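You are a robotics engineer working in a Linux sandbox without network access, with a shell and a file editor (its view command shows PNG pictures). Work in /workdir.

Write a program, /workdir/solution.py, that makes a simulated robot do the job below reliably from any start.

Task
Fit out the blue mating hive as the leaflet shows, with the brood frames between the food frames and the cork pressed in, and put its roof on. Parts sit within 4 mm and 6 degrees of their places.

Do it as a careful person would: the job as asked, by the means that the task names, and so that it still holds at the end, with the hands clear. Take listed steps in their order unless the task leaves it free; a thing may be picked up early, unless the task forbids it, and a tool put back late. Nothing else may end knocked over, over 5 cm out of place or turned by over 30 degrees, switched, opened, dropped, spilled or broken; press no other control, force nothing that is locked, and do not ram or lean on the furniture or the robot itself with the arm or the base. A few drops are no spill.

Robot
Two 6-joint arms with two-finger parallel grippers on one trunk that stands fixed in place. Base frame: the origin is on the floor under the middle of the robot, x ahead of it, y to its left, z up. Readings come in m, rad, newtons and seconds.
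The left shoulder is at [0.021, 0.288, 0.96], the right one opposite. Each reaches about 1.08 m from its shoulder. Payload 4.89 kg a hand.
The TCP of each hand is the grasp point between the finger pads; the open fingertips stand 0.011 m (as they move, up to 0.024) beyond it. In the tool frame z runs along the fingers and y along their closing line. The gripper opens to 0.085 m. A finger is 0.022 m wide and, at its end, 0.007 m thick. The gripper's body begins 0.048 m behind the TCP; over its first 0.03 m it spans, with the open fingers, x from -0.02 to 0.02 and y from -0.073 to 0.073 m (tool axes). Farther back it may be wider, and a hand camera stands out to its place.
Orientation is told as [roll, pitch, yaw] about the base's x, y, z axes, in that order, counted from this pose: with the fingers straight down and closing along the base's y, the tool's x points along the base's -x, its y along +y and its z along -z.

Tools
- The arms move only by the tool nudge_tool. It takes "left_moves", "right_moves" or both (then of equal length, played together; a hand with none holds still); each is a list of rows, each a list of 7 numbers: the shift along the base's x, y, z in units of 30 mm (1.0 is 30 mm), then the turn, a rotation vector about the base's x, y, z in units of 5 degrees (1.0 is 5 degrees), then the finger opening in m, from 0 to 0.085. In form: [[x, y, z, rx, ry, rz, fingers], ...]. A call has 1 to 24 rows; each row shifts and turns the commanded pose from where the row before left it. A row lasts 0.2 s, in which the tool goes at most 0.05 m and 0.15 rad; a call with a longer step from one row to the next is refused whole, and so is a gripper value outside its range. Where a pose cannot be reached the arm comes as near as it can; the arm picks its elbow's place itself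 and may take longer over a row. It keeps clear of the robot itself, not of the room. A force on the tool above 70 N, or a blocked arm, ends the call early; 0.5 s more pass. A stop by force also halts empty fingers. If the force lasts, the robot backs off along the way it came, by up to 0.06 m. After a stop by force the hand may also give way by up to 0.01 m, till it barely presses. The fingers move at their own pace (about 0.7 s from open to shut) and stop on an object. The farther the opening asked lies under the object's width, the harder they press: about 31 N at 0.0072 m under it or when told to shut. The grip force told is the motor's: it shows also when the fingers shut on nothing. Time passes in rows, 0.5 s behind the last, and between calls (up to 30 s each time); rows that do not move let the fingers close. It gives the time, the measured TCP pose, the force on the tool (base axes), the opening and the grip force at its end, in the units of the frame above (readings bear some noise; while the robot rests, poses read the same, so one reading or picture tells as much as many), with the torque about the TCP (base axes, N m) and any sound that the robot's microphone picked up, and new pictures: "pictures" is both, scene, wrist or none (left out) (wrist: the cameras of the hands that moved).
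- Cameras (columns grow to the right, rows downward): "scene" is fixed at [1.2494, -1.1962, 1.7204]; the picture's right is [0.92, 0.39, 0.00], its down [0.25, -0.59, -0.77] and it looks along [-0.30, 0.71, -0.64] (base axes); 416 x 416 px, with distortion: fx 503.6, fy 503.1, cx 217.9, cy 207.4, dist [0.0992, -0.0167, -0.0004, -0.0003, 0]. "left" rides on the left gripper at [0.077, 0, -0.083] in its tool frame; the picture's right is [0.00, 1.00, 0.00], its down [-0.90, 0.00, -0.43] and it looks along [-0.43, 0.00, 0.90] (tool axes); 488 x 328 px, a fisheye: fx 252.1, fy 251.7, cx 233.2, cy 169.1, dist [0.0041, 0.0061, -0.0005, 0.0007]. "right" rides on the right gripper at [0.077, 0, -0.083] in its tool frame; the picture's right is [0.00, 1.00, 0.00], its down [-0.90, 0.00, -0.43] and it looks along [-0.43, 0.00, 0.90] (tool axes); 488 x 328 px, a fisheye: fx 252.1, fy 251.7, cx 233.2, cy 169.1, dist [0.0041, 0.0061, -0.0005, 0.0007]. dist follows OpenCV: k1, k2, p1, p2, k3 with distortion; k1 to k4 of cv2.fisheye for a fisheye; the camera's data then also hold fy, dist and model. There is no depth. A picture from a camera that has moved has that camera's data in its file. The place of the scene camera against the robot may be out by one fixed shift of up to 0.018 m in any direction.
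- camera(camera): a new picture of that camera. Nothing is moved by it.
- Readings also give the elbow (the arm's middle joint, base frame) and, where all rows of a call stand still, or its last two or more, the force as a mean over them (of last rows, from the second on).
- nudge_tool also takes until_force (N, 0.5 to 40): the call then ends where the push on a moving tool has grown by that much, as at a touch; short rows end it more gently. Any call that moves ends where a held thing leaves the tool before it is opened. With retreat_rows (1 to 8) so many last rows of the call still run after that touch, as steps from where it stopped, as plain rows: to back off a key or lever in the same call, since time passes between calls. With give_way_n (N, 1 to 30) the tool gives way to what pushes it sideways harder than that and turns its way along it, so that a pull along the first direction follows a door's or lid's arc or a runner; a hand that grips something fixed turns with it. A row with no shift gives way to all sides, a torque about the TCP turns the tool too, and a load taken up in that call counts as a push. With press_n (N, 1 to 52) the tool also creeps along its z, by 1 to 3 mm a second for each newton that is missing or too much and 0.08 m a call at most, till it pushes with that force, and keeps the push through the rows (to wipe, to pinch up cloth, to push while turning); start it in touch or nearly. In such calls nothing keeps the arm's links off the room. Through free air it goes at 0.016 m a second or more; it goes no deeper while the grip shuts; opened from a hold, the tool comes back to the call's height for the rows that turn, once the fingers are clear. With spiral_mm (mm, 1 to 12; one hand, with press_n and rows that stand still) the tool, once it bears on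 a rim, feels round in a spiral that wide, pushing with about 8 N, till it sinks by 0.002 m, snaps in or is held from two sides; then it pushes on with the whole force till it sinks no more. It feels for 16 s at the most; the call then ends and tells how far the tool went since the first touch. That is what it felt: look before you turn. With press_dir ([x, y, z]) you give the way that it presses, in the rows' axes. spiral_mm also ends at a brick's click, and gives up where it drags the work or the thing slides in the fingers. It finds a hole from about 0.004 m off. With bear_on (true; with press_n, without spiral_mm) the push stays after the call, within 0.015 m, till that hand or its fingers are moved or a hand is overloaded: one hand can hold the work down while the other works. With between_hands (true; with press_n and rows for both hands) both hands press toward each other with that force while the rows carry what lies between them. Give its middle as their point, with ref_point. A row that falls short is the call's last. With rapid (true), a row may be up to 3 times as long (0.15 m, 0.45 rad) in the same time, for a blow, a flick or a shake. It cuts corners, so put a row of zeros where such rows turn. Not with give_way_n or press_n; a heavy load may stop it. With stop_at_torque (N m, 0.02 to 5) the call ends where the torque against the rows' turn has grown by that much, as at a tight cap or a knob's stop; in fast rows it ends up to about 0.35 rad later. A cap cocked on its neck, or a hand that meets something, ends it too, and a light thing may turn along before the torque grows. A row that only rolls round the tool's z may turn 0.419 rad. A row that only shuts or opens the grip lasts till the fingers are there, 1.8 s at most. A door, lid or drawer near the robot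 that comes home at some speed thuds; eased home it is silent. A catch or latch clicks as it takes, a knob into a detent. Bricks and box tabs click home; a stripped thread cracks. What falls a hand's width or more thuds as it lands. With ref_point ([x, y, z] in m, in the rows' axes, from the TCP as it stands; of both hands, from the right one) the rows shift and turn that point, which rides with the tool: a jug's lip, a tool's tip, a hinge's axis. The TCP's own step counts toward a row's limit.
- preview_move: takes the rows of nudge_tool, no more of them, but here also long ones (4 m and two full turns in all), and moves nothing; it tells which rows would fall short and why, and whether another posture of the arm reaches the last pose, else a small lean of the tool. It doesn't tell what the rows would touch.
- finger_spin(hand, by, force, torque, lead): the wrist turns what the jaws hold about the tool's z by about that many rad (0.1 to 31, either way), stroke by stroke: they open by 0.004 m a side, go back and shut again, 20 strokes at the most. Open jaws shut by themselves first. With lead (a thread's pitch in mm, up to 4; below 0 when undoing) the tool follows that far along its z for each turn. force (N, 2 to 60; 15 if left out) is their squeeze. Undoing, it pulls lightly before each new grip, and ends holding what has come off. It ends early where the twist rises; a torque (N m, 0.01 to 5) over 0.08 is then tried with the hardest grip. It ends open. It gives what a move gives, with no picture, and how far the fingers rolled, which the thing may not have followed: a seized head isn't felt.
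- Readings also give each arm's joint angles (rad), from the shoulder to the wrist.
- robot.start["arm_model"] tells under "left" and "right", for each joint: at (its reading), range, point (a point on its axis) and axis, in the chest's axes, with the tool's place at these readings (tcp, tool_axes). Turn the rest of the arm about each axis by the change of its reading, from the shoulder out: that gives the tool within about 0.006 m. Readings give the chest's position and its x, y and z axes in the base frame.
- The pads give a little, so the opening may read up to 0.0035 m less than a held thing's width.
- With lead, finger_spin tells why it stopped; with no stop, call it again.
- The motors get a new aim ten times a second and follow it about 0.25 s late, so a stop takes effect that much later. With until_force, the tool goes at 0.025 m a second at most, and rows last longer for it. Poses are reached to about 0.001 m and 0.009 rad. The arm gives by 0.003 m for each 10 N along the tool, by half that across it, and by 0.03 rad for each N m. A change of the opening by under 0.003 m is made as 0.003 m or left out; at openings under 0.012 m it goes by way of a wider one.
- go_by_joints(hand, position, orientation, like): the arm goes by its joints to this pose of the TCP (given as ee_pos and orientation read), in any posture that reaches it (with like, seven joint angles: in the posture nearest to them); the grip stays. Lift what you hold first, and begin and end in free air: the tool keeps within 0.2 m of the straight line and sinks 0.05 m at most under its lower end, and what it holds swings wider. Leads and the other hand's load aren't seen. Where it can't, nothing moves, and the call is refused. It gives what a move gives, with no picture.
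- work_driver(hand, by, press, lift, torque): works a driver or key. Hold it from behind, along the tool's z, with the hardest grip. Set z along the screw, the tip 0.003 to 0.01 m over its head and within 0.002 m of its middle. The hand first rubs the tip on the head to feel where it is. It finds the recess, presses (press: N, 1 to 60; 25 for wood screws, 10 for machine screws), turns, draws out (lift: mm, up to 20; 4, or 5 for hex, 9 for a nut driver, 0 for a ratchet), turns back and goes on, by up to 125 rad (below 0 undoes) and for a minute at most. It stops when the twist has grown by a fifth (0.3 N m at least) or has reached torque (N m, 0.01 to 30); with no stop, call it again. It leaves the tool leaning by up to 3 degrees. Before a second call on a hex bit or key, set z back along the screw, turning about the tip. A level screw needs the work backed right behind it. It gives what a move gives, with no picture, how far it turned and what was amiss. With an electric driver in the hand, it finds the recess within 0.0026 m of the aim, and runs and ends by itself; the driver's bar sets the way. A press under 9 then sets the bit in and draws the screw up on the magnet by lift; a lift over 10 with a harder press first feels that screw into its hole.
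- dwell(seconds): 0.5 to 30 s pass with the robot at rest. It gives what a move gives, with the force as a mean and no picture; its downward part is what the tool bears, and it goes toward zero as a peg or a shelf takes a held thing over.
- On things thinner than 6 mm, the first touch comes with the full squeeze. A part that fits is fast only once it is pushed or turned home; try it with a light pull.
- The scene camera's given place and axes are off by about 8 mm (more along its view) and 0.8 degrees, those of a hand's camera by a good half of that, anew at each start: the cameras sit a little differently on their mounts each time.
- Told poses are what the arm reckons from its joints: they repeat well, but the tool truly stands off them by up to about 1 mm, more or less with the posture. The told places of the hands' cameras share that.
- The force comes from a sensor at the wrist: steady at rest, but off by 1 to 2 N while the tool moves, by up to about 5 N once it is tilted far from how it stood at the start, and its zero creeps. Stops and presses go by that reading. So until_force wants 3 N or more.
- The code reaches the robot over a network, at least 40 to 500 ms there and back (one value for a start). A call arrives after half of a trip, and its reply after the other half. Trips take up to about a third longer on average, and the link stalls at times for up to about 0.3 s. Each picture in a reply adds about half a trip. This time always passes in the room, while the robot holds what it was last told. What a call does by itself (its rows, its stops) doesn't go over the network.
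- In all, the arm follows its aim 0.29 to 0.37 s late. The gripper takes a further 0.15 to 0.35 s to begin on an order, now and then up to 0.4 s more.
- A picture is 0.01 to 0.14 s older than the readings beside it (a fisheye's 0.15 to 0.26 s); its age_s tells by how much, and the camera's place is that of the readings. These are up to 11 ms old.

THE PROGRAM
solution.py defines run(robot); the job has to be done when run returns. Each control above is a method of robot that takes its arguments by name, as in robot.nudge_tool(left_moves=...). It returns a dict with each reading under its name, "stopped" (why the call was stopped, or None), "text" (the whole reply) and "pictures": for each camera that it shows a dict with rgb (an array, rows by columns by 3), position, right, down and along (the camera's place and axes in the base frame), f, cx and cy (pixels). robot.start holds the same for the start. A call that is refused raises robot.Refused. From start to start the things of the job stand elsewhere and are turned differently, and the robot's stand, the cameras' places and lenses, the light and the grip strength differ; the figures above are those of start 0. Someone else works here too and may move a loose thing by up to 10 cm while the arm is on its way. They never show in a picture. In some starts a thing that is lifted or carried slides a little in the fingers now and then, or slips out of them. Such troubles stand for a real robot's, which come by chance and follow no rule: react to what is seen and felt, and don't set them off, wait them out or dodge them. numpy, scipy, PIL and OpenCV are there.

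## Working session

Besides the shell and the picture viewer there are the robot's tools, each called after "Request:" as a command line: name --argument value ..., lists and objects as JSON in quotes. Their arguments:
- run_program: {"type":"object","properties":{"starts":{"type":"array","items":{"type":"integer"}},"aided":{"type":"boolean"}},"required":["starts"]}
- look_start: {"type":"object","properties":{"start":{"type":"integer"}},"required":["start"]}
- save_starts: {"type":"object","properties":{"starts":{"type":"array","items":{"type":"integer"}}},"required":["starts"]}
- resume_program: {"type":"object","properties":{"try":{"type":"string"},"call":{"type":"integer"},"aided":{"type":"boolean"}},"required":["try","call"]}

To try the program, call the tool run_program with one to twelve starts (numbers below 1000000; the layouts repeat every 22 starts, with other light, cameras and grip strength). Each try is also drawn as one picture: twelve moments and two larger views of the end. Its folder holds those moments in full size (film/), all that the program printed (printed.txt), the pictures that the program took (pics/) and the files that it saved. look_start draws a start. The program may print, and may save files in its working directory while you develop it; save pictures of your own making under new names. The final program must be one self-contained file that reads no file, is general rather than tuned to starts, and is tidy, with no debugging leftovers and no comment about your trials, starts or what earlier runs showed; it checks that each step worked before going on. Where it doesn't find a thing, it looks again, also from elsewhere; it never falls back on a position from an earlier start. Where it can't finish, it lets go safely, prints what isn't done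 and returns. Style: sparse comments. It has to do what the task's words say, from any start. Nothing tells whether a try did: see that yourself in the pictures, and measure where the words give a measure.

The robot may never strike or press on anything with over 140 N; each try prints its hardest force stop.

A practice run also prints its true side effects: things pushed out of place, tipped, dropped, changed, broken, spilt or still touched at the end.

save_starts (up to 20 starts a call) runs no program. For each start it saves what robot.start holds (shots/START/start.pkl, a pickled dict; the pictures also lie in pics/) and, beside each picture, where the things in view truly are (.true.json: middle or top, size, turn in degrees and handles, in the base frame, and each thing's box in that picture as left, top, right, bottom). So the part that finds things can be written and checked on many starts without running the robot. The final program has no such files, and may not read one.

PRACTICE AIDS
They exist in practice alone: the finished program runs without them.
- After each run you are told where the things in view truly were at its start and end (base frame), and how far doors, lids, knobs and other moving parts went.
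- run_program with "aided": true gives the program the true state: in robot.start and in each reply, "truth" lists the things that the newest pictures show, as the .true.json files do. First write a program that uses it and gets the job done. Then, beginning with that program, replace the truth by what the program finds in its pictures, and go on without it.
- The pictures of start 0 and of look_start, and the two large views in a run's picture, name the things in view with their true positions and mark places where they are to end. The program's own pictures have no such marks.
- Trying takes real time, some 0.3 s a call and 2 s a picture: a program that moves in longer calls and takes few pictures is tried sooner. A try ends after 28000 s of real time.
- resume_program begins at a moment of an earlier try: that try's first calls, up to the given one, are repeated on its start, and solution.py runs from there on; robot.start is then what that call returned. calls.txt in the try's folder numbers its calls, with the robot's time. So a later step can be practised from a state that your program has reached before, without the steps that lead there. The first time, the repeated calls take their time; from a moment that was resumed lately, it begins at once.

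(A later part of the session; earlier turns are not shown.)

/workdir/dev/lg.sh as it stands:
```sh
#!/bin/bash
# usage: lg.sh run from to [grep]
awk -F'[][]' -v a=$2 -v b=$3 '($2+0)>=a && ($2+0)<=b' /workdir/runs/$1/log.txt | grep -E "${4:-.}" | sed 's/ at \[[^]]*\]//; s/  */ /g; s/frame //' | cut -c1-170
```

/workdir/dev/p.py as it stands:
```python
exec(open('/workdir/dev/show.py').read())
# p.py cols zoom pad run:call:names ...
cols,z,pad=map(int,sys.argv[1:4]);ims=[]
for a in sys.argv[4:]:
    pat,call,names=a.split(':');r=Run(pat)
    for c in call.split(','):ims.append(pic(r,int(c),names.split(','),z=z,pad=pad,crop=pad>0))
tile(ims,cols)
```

```bash
cd /workdir && dev/lg.sh 024_start53 150 225 'hold|lower|hive|plan' | sed 's/gap [0-9.]* //; s/force.*//; s/yaw [-0-9.]* tilt//' | cut -c1-120 | head -48;  dev/lg.sh 024_start35 240 299 'lower|cover|plan' | sed 's/force.*//' | cut -c1-120
```

```text
[157] hold score 0.55 slip [ 0.1 -0.6 0.6] [ 0.3 -0.2 0.1] 0.4s  0.6 | err [-0.8 -1.8 1.1] dyaw -0.5 truetilt 1
[157] match hive True score 0.60  0.0 | err [-0.2 -1.6 -0.5] dyaw -0.5 truetilt 0
[160] hold score 0.49 slip [ 0.8 -1. 0.7] [ 0.1 -0.9 -0. ] 0.6s  1.0 | err [-0.7 -1.3 0.5] dyaw -0.4 truetilt 0
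[160] match hive True score 0.55  0.1 | err [-0.1 -1.1 -0.6] dyaw -0.6 truetilt 0
[163] lower stopped True part-seat [ 0.4 1.1 30.6] 
[165] hold score 0.50 slip [ 1.1 -0.7 0.2] [ 0.1 -1.3 -0.1] 0.4s  0.4 | err [-0.3 -2.2 1. ] dyaw 0.2 truetilt 1
[165] match hive True score 0.55  0.1 | err [ 0.1 -1.3 -0.6] dyaw -0.6 truetilt 0
[167] lower stopped True part-seat [ 0.3 1.6 30.9] 
[169] hold score 0.48 slip [ 0.3 -0.8 1.2] [-0.3 -1.2 -0.3] 0.4s  0.6 | err [ 0.5 -2.6 -0.4] dyaw 0.4 truetilt 1
[169] match hive True score 0.51  0.1 | err [-0. -2.2 -0.7] dyaw -0.7 truetilt 0
[172] lower stopped True part-seat [ 0.6 -2. 29.4] 
[174] hold score 0.51 slip [ 0.4 -1. -0. ] [ 0.1 -0.5 -0. ] 0.6s  1.1 | err [-0.6 -1.3 1.1] dyaw 0.1 truetilt 2
[174] match hive True score 0.54  0.1 | err [-0.1 -1.4 -0.3] dyaw -0.5 truetilt 0
[177] lower stopped True part-seat [0.8 0.5 6.1] 
[179] hold score 0.45 slip [ 1. -0.9 0.4] [ 0.1 -0.8 -0.1] 0.5s  0.5 | err [-0.7 -1.5 0.6] dyaw -0.3 truetilt 0
[179] match hive True score 0.50  0.1 | err [ 0.2 -2.8 -0.5] dyaw -0.7 truetilt 0
[181] lower stopped True part-seat [-1. -1.2 6.5] 
[183] hold score 0.46 slip [ 0.7 -0.9 0.3] [ 0. -1. -0.1] 0.7s  0.3 | err [-0.3 -1.3 0.8] dyaw 0.3 truetilt 1
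[183] match hive True score 0.56  0.1 | err [ 0. -1.3 -0.5] dyaw -0.6 truetilt 0
[185] lower stopped True part-seat [2.8 0.1 7.7] 
[187] hold score 0.44 slip [ 0.9 -1. 0.3] [-0.1 -0.9 -0.1] 0.7s  0.3 | err [-0.2 -1.4 0.4] dyaw 0.3 truetilt 1
[187] match hive True score 0.56  0.1 | err [-0.1 -1.5 -0.6] dyaw -0.7 truetilt 0
[189] lower stopped True part-seat [-1.6 0.3 6.2] 
[191] hold score 0.46 slip [ 0.8 -1. 0.3] [ 0. -0.9 -0.1] 0.6s  0.3 | err [-0.4 -1.2 0.5] dyaw 0.3 truetilt 1
[191] match hive True score 0.55  0.1 | err [ 0.2 -2.7 -0.4] dyaw -0.6 truetilt 0
[194] lower stopped True part-seat [1.9 1.8 7.5] 
[196] hold score 0.45 slip [ 0.6 -1.1 0.5] [-0.1 -0.7 -0.1] 0.6s  0.2 | err [ 0.1 -2.1 0.1] dyaw 0.3 truetilt 1
[196] match hive True score 0.58  0.0 | err [ 0. -2.5 -0.8] dyaw -0.4 truetilt 0
[199] lower stopped True part-seat [-1.5 -1.8 4.9] 
[201] hold score 0.45 slip [ 0.9 -0.9 0.2] [-0.1 -0.9 -0.1] 0.6s  0.2 | err [-0.3 -1.6 0.9] dyaw -0.2 truetilt 1
[201] match hive True score 0.54  0.0 | err [ 0.4 -2.4 -0.5] dyaw -0.5 truetilt 0
[203] lower stopped True part-seat [ 1.5 -1.2 8. ] 
[205] hold score 0.46 slip [ 0.8 -0.9 0.3] [-0.1 -0.8 -0.1] 0.5s  0.1 | err [ 0.2 -1.5 0.7] dyaw -0.3 truetilt 1
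[205] match hive True score 0.57  0.1 | err [ 0.3 -0.9 -0.5] dyaw -0.6 truetilt 0
[210] lower stopped True part-seat [-1.8 2.1 6.7] 
[212] hold score 0.44 slip [ 0.5 -0.9 0. ] [-0.1 -1. -0.1] 0.5s  0.2 | err [ 0.1 -1.3 0.8] dyaw 0.2 truetilt 1
[212] match hive True score 0.51  0.1 | err [ 0.6 -2.7 -0.5] dyaw 0.0 truetilt 0
[216] lower stopped True part-seat [-0.6 2.8 6. ] 
[218] hold score 0.41 slip [ 0.7 -0.9 0.1] [-0.3 -0.9 -0.2] 0.6s  0.6 | err [-0. -1.7 0.7] dyaw 0.2 truetilt 1
[218] match hive True score 0.57  0.1 | err [ 0.1 -1. -0.5] dyaw -0.2 truetilt 0
[220] lower stopped True part-seat [ 0.2 -2.3 1.4] 
[223] match hive True score 0.58  0.1 | err [ 0.2 -1. -0.2] dyaw -0.6 truetilt 0
[224] plan inner cover w 14 grasp yaw 0 lean 0 tip [0. 0. 9.] seat yaw 0 0.1s
[242] match inner cover True score 0.22 yaw 47.4 tilt 0.0 | err [-4.7 0.6 0.6] dyaw -0.6 truetilt 0
[242] match inner cover False score 0.08 yaw 47.4 tilt 0.0 | err [-4.7 0.6 0.6] dyaw -0.6 truetilt 0
[247] lower stopped True part-seat [-0.3 -0.3 15.2] 
[251] lower stopped True part-seat [ 0.5 1.2 15.4] 
[255] lower stopped True part-seat [-0.3 -0.8 14.8] 
[260] lower stopped True part-seat [ 0.1 1.7 17.8] 
[264] lower stopped True part-seat [-0.8 -0.2 14.5] 
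[269] lower stopped True part-seat [ 3.2 -1. 12.4] 
[273] lower stopped True part-seat [-1.9 -0.4 14.1] 
[277] lower stopped True part-seat [ 1.5 1.9 13.9] 
[282] lower stopped True part-seat [-0.6 -1.8 13.1] 
[286] lower stopped True part-seat [ 1.8 -1.9 9.9] 
[291] lower stopped True part-seat [-1.6 1.3 15.3] 
[295] lower stopped True part-seat [ 2.2 -0.4 2.5] 
[298] match inner cover False score 0.00 yaw 47.4 tilt 0.0 | err [-3.7 -0.4 0.6] dyaw -0.6 truetilt 0
```

```bash
cd /workdir && python3 dev/p.py 3 1 0 024_start35:233,242,245:cover,roof,hive 2>&1 | tail -1;  dev/lg.sh 024_start35 228 246 | cut -c1-140
```

```text
[228] touch 915.0
[230] pressed cork True
[232] match inner cover True score 0.49 yaw 48.2 tilt 0.1 | err [ 0.3 1.9 -0.3] dyaw 0.2 truetilt 0
[233] match roof True score 0.47 yaw -8.5 tilt 4.1 | err [ 0.7 1.7 -2.6] dyaw 0.5 truetilt 4
[233] plan roof w 14 grasp yaw 0 lean 45 tip [ 0.7 0. 47.3] seat yaw 0 0.0s
[235] match roof True score 0.44 yaw -8.5 tilt 4.1 | err [ 2. 0.9 -0.2] dyaw 0.5 truetilt 4
[235] match roof True score 0.43 yaw -8.5 tilt 3.9 | err [-0.7 1.4 0.2] dyaw 0.5 truetilt 4
[240] fetched roof True gap 14.0
[242] hold score 0.54 gap 14.0 slip [ 4.4 -0.5 11.9] [-0.2 1.9 0. ] 5.6s yaw 48.2 tilt 2.4 | err [ 2.1 3.7 -0.8] dyaw 0.2 truetilt 2
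[242] match inner cover True score 0.22 yaw 47.4 tilt 0.0 | err [-4.7 0.6 0.6] dyaw -0.6 truetilt 0
[242] match inner cover False score 0.08 yaw 47.4 tilt 0.0 | err [-4.7 0.6 0.6] dyaw -0.6 truetilt 0
[245] hold score 0.46 gap 14.0 slip [ 4.5 -0.9 11.7] [-0. 2. 0.2] 0.4s yaw 47.2 tilt 0.2 | err [ 2.7 3.2 -0.5] dyaw 0.2 truetilt 0
```

View /workdir/view/m.png

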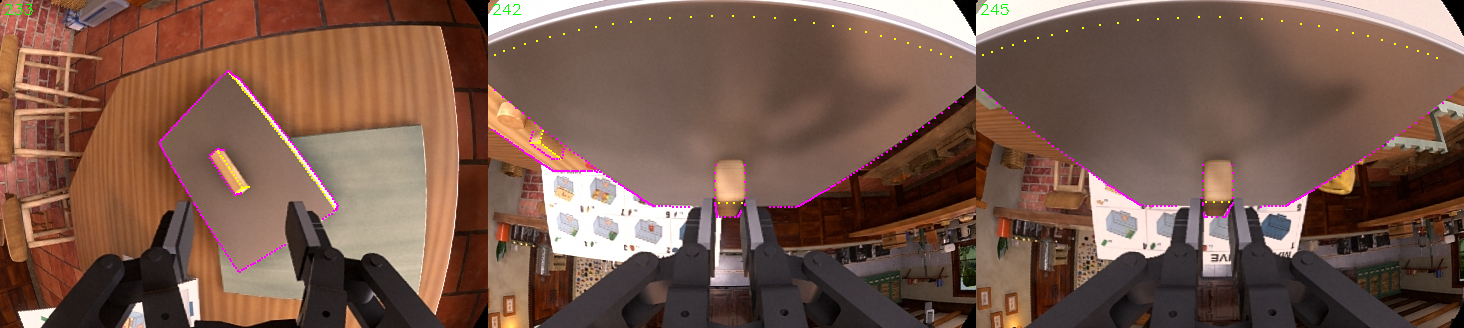

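```bash
cd /workdir && dev/lg.sh 024_start53 42 50 | cut -c1-140; dev/lg.sh 024_start44 22 26 | cut -c1-220; grep -A1 '^\[25\]' runs/024_start44/log.txt | grep '!' | cut -c1-400; python3 dev/p.py 3 3 25 024_start53:43,44,49:lid; cat dev/sum.py | head -30
```

```text
[42] match feeder lid True score 0.61 yaw -172.9 tilt 3.0 | err [-1.1 -4. -4.3] dyaw 0.1 truetilt 0
[42] plan feeder lid w 26 grasp yaw 180 lean 2 tip [ 0.2 -0. 5. ] seat yaw 0 0.1s
[44] match feeder lid True score 0.43 yaw -170.9 tilt 16.7 | err [ 2.6 -2.7 -6.5] dyaw 2.1 truetilt 0
[44] match feeder lid True score 0.35 yaw -171.8 tilt 19.0 | err [ 1.2 -2.6 -3. ] dyaw 1.2 truetilt 0
[47] attempt TROUBLE the fingers met something at the feeder lid
[49] match hive True score 0.67 yaw -84.6 tilt 0.2 | err [-0. -2. -0.4] dyaw -0.6 truetilt 0
[50] match feeder lid True score 0.58 yaw -173.3 tilt 3.8 | err [ 1.1 -1.4 -1.6] dyaw -0.3 truetilt 0
[50] plan feeder lid w 26 grasp yaw 180 lean 2 tip [ 0.2 -0. 5. ] seat yaw 0 0.1s
[23] lower stopped False part-seat [ 0.4 1.1 24.9] force [-2. -0.7 0.6]
[25] ! None [-0.2 0.4 -1. ] [ 928.3 -230.6 902.2] ['right hand out of reach, approached as far as the arm can: row 4 (row 4: joint 3 at its end (1 is at the shoulder); sh
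[26] match hive True score 0.56 yaw 108.9 tilt 0.1 | err [-0. 0.3 -0.3] dyaw -0.1 truetilt 0
[26] match entrance slide True score 0.59 yaw 109.1 tilt 0.2 | err [ 1.2 0.6 -0.1] dyaw 0.1 truetilt 0
[26] SEATED entrance slide 0.8 [ 0. -0.7 0. ]
[25]    ! None [-0.2  0.4 -1. ] [ 928.3 -230.6  902.2] ['right hand out of reach, approached as far as the arm can: row 4 (row 4: joint 3 at its end (1 is at the shoulder); short by 0.01 m and 0.0 rad)']
import sys,glob,re
for d in sorted(glob.glob('/workdir/runs/'+sys.argv[1]+'*')):
    out=[];txt=open(d+'/log.txt').read()
    for l in txt.split('\n'):
        c=l.split(']')[0][1:]
        if m:=re.search(r'fetched (.*) True',l):out.append('|'+''.join(w[:2] for w in m[1].split()[-3:]))
        elif m:=re.search(r'lower stopped (\w+) part-seat \[(.*?)\]',l):out.append('%.0f'%float(m[2].split()[2]))
        elif 'NOT SEATED' in l:out.append(f'NS@{c}')
        elif m:=re.search(r'(?:attempt|free_hand|find) TROUBLE (.*)',l):out.append(f'<<{m[1]}@{c}>>')
        elif m:=re.search(r'(?:install|survey) HOPELESS (.*)',l):out.append(f'<<<{m[1]}@{c}>>>')
        elif 'set down' in l:out.append(f'setdown@{c}')
        elif m:=re.search(r'\] found .*err \[(.*?)\].*truetilt (\d+)',l):out.append(f'found@{c}(e%.0f,t{m[2]})'%max(abs(float(x)) for x in m[1].split()))
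        elif 'INJECT' in l:out.append(f'INJ@{c}')
        elif 'dragged' in l:out.append('drag')
        elif 'plan NONE' in l:out.append('noplan')
        elif m:=re.search(r'pressed cork (.*)',l):out.append('p'+m[1][0])
        elif 'out of reach' in l:out.append(f'OOR@{c}')
        elif 'sound' in l:out.append(f'snd@{c}')
        elif re.match(r'\w*Error',l):out.append(l[:80])
    print(d.split('/')[-1],' '.join(out),'DONE' if 'SEATED roof' in txt and 'Traceback' not in txt else 'FAILED')Traceback (most recent call last):
  File "/workdir/dev/p.py", line 6, in <module>
    for c in call.split(','):ims.append(pic(r,int(c),names.split(','),z=z,pad=pad,crop=pad>0))
                                        ~~~^^^^^^^^^^^^^^^^^^^^^^^^^^^^^^^^^^^^^^^^^^^^^^^^^^
  File "<string>", line 65, in pic
  File "<string>", line 57, in get
IndexError: list index out of range
```

View /workdir/view/m.png

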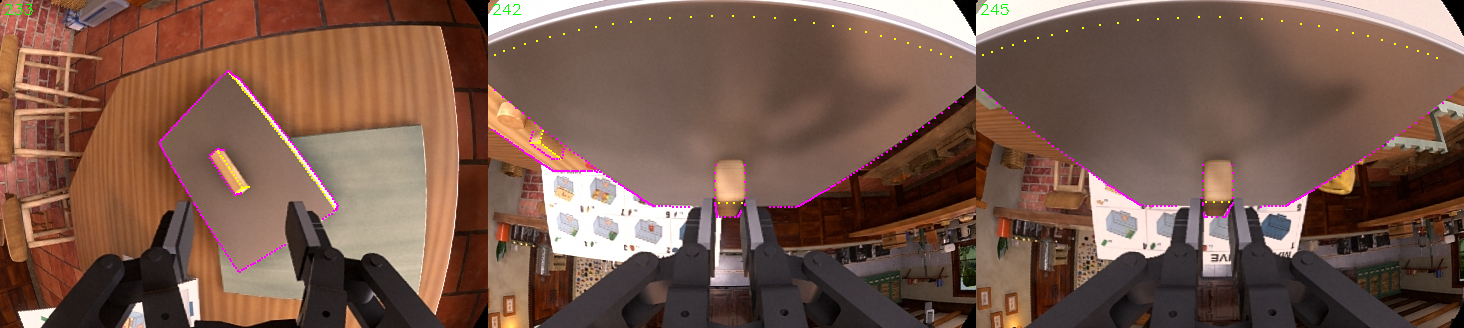

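```bash
cd /workdir && dev/lg.sh 022_start6 196 215 | cut -c1-150 | head -24; python3 dev/sum.py 022 | cut -c1-900
```

```text
[197] match hive True score 0.55 yaw 116.2 tilt 0.2 | err [-0.4 -1.5 -0.5] dyaw -0.8 truetilt 0
[199] match first food True score 0.56 yaw -113.6 tilt 87.4 | err [ 1.4 -1.7 -3.4] dyaw -0.6 truetilt 89
[199] plan first food w 30 grasp yaw 180 lean 45 tip [-0.7 0. 17.7] seat yaw 0 0.0s
[200] match first food True score 0.59 yaw -113.8 tilt 88.9 | err [-0.3 -2.2 -0.8] dyaw -0.8 truetilt 89
[200] match first food True score 0.59 yaw -114.0 tilt 89.0 | err [ 0. -1.9 -0.9] dyaw -1.0 truetilt 89
[205] fetched first food True gap 30.0
[207] hold score 0.24 gap 30.0 slip [-2.2 -0.9 9.9] [-0.5 32.9 0.8] 8.6s yaw 115.6 tilt 32.7 | err [ 3.4 -9.2 -14.1] dyaw -0.4 truetilt 62
[207] match hive False score 0.13 yaw 116.2 tilt 0.2 | err [-0.4 -1.5 -0.5] dyaw -0.8 truetilt 0
[207] match hive False score 0.06 yaw 116.2 tilt 0.2 | err [-0.4 -1.5 -0.5] dyaw -0.8 truetilt 0
[207] attempt TROUBLE the hive is not in sight
[210] hold score 0.33 gap 30.0 slip [-1.9 -0.3 13.4] [-1.1 31.2 0.5] 7.6s yaw -113.7 tilt 90.6 | err [ 4.6 10.3 15.2] dyaw 0.3 truetilt 60
[212] lower stopped True part-seat [301.8 91.3 1.2] force [-5.8 0.3 0.3]
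[215] lower stopped True part-seat [301.3 91.8 -50.1] force [-4. 5.3 8.6]
022_start18 |ensl INJ@16 <<it slipped out of the fingers@16>> found@32(e2,t88) noplan <<<no grip reaches the entrance slide@32>>> |fe INJ@41 <<it slipped out of the fingers@41>> found@56(e2,t90) noplan <<<no grip reaches the feeder@56>>> noplan <<<no grip reaches the feeder lid@57>>> |quex -0 |fibrfr INJ@85 <<it slipped out of the fingers@85>> found@135(e6,t43) noplan <<<no grip reaches the first brood frame@135>>> |sebrfr 4 5 5 -0 |fifofr INJ@176 <<it slipped out of the fingers@176>> found@193(e1,t87) noplan <<<no grip reaches the first food frame@193>>> |sefofr 0 |inco INJ@223 <<it slipped out of the fingers@223>> found@238(e2,t0) |inco 2 found@265(e1,t0) |quceho INJ@274 <<it slipped out of the fingers@274>> found@289(e1,t90) noplan <<the queen cell holder was not gripped@296>> noplan |quceho <<it slipped out of the fingers@306>> found@321(e2,t73) noplan |quceho -123 setdown@335 <<the 
022_start2 |ensl INJ@15 <<it slipped out of the fingers@15>> found@61(e1,t90) noplan <<<no grip reaches the entrance slide@61>>> |fe 5 4 -0 |feli INJ@97 <<it slipped out of the fingers@97>> found@112(e0,t0) |feli 1 |quex 0 |fibrfr 3 5 6 0 |sebrfr INJ@184 <<it slipped out of the fingers@184>> found@198(e307,t0) noplan <<<no grip reaches the second brood frame@198>>> <<it slipped out of the fingers@205>> found@223(e2,t0) |fifofr 0 |sefofr 0 |inco 2 2 2 2 1 |quceho 8 8 9 8 8 -0 |co INJ@337 <<it slipped out of the fingers@337>> found@367(e1638,t0) noplan OOR@369 OOR@370 <<the cork was not gripped@373>> found@424(e1634,t0) <<the cork was not gripped@431>> found@479(e1561,t0) <<the cork is no longer where it was@481>> found@529(e1551,t0) noplan <<the cork is no longer where it was@530>> found@579(e1558,t0) <<the cork is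 no longer where it was@581>> found@630(e1555,t0) noplan <<the cork is no l
022_start3 |ensl 25 |fe 1 |feli 0 |quex 1 |fibrfr -0 |sebrfr -1 |fifofr 1 |sefofr INJ@145 <<it slipped out of the fingers@145>> found@162(e1,t89) noplan <<<no grip reaches the second food frame@162>>> |inco INJ@172 <<it slipped out of the fingers@172>> found@188(e1,t4) |inco -0 |quceho INJ@213 <<it slipped out of the fingers@213>> |quceho -2 |co INJ@246 <<it slipped out of the fingers@246>> found@283(e1,t180) noplan <<<no grip reaches the cork@283>>> noplan drag <<the roof lies out of the way@291>> |ro 1 DONE
022_start6 |ensl 24 |fe -0 |feli 10 1 |quex INJ@77 <<it slipped out of the fingers@77>> found@92(e278,t76) noplan <<<no grip reaches the queen excluder@92>>> |fibrfr 28 28 -1 |sebrfr -1 |fifofr INJ@149 <<it slipped out of the fingers@149>> found@165(e0,t0) |fifofr <<it slipped out of the fingers@172>> found@188(e1,t89) noplan drag <<the first food frame lies out of the way@193>> |fifofr <<the hive is not in sight@207>> 1 -50 -50 -53 -50 -51 -50 -50 -49 setdown@240 found@273(e1,t147) noplan <<<no grip reaches the first food frame@273>>> found@284(e1,t0) <<it slipped out of the fingers@290>> found@307(e2,t0) |sefofr -0 |inco INJ@334 <<it slipped out of the fingers@334>> found@378(e804,t0) <<the inner cover is no longer where it was@379>> <<<the inner cover was not found@422>>> found@432(e1,t73) noplan <<<no grip reaches the queen cell holder@432>>> noplan <<<no grip reaches the cork@433>>>
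022_start8 |ensl 24 NS@24 <<the entrance slide does not sit right@24>> found@79(e158,t21) noplan <<<no grip reaches the entrance slide@79>>> found@88(e2,t0) |fe 0 |feli 1 |quex INJ@129 <<it slipped out of the fingers@129>> <<the fingers met something at the queen excluder@139>> <<the fingers met something at the queen excluder@146>> <<the fingers met something at the queen excluder@153>> <<the fingers met something at the queen excluder@160>> <<the fingers met something at the queen excluder@167>> found@181(e2,t0) |quex -0 |fibrfr -1 |sebrfr -0 |fifofr 0 |sefofr 0 |inco INJ@279 <<it slipped out of the fingers@279>> |inco 3 3 4 3 2 |quceho -1 |co INJ@344 <<it slipped out of the fingers@344>> found@358(e5,t0) |co 6 -1 pF <<the cork does not sit right@384>> found@426(e4,t30) <<it slipped out of the fingers@431>> found@447(e29,t75) noplan <<<no grip reaches the cork@447>>> |ro INJ@460 <<it s
022_start9 found@15(e2,t0) |ensl 25 NS@33 <<the entrance slide does not sit right@33>> found@46(e2,t79) noplan <<the entrance slide was not gripped@53>> noplan <<the entrance slide was not gripped@63>> noplan <<the entrance slide was not gripped@73>> noplan <<the entrance slide was not gripped@83>> noplan <<the entrance slide was not gripped@92>> found@103(e2,t82) noplan <<the entrance slide was not gripped@110>> noplan <<the entrance slide was not gripped@119>> noplan <<the entrance slide was not gripped@128>> noplan <<the entrance slide was not gripped@137>> <<<the entrance slide was not gripped@137>>> found@146(e1,t0) |fe 2 |feli 5 2 found@195(e271,t0) noplan <<<no grip reaches the queen excluder@195>>> found@204(e2,t0) |fibrfr -1 found@229(e2,t0) |sebrfr -2 found@255(e2,t0) |fifofr 4 -0 found@285(e2,t0) |sefofr -1 |inco 3 4 2 5 3 4 2 found@359(e2,t0) |quceho INJ@368 <<it slipped out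 
```

```bash
cd /workdir && python3 dev/p.py 3 1 0 022_start6:200,207,210:"first food" 2>&1 | tail -1; grep -n '^20[0-9]\|^ *20[0-9]' runs/022_start6/calls.txt | cut -c1-200 | head
```

```text
200:200 714.3 s nudge_tool
201:201 715.6 s nudge_tool
202:202 716.6 s nudge_tool
203:203 719.3 s nudge_tool
204:204 721.5 s nudge_tool
205:205 722.8 s nudge_tool
206:206 728.4 s nudge_tool
207:207 730.1 s nudge_tool
208:208 741.0 s nudge_tool
209:209 746.5 s nudge_tool
```

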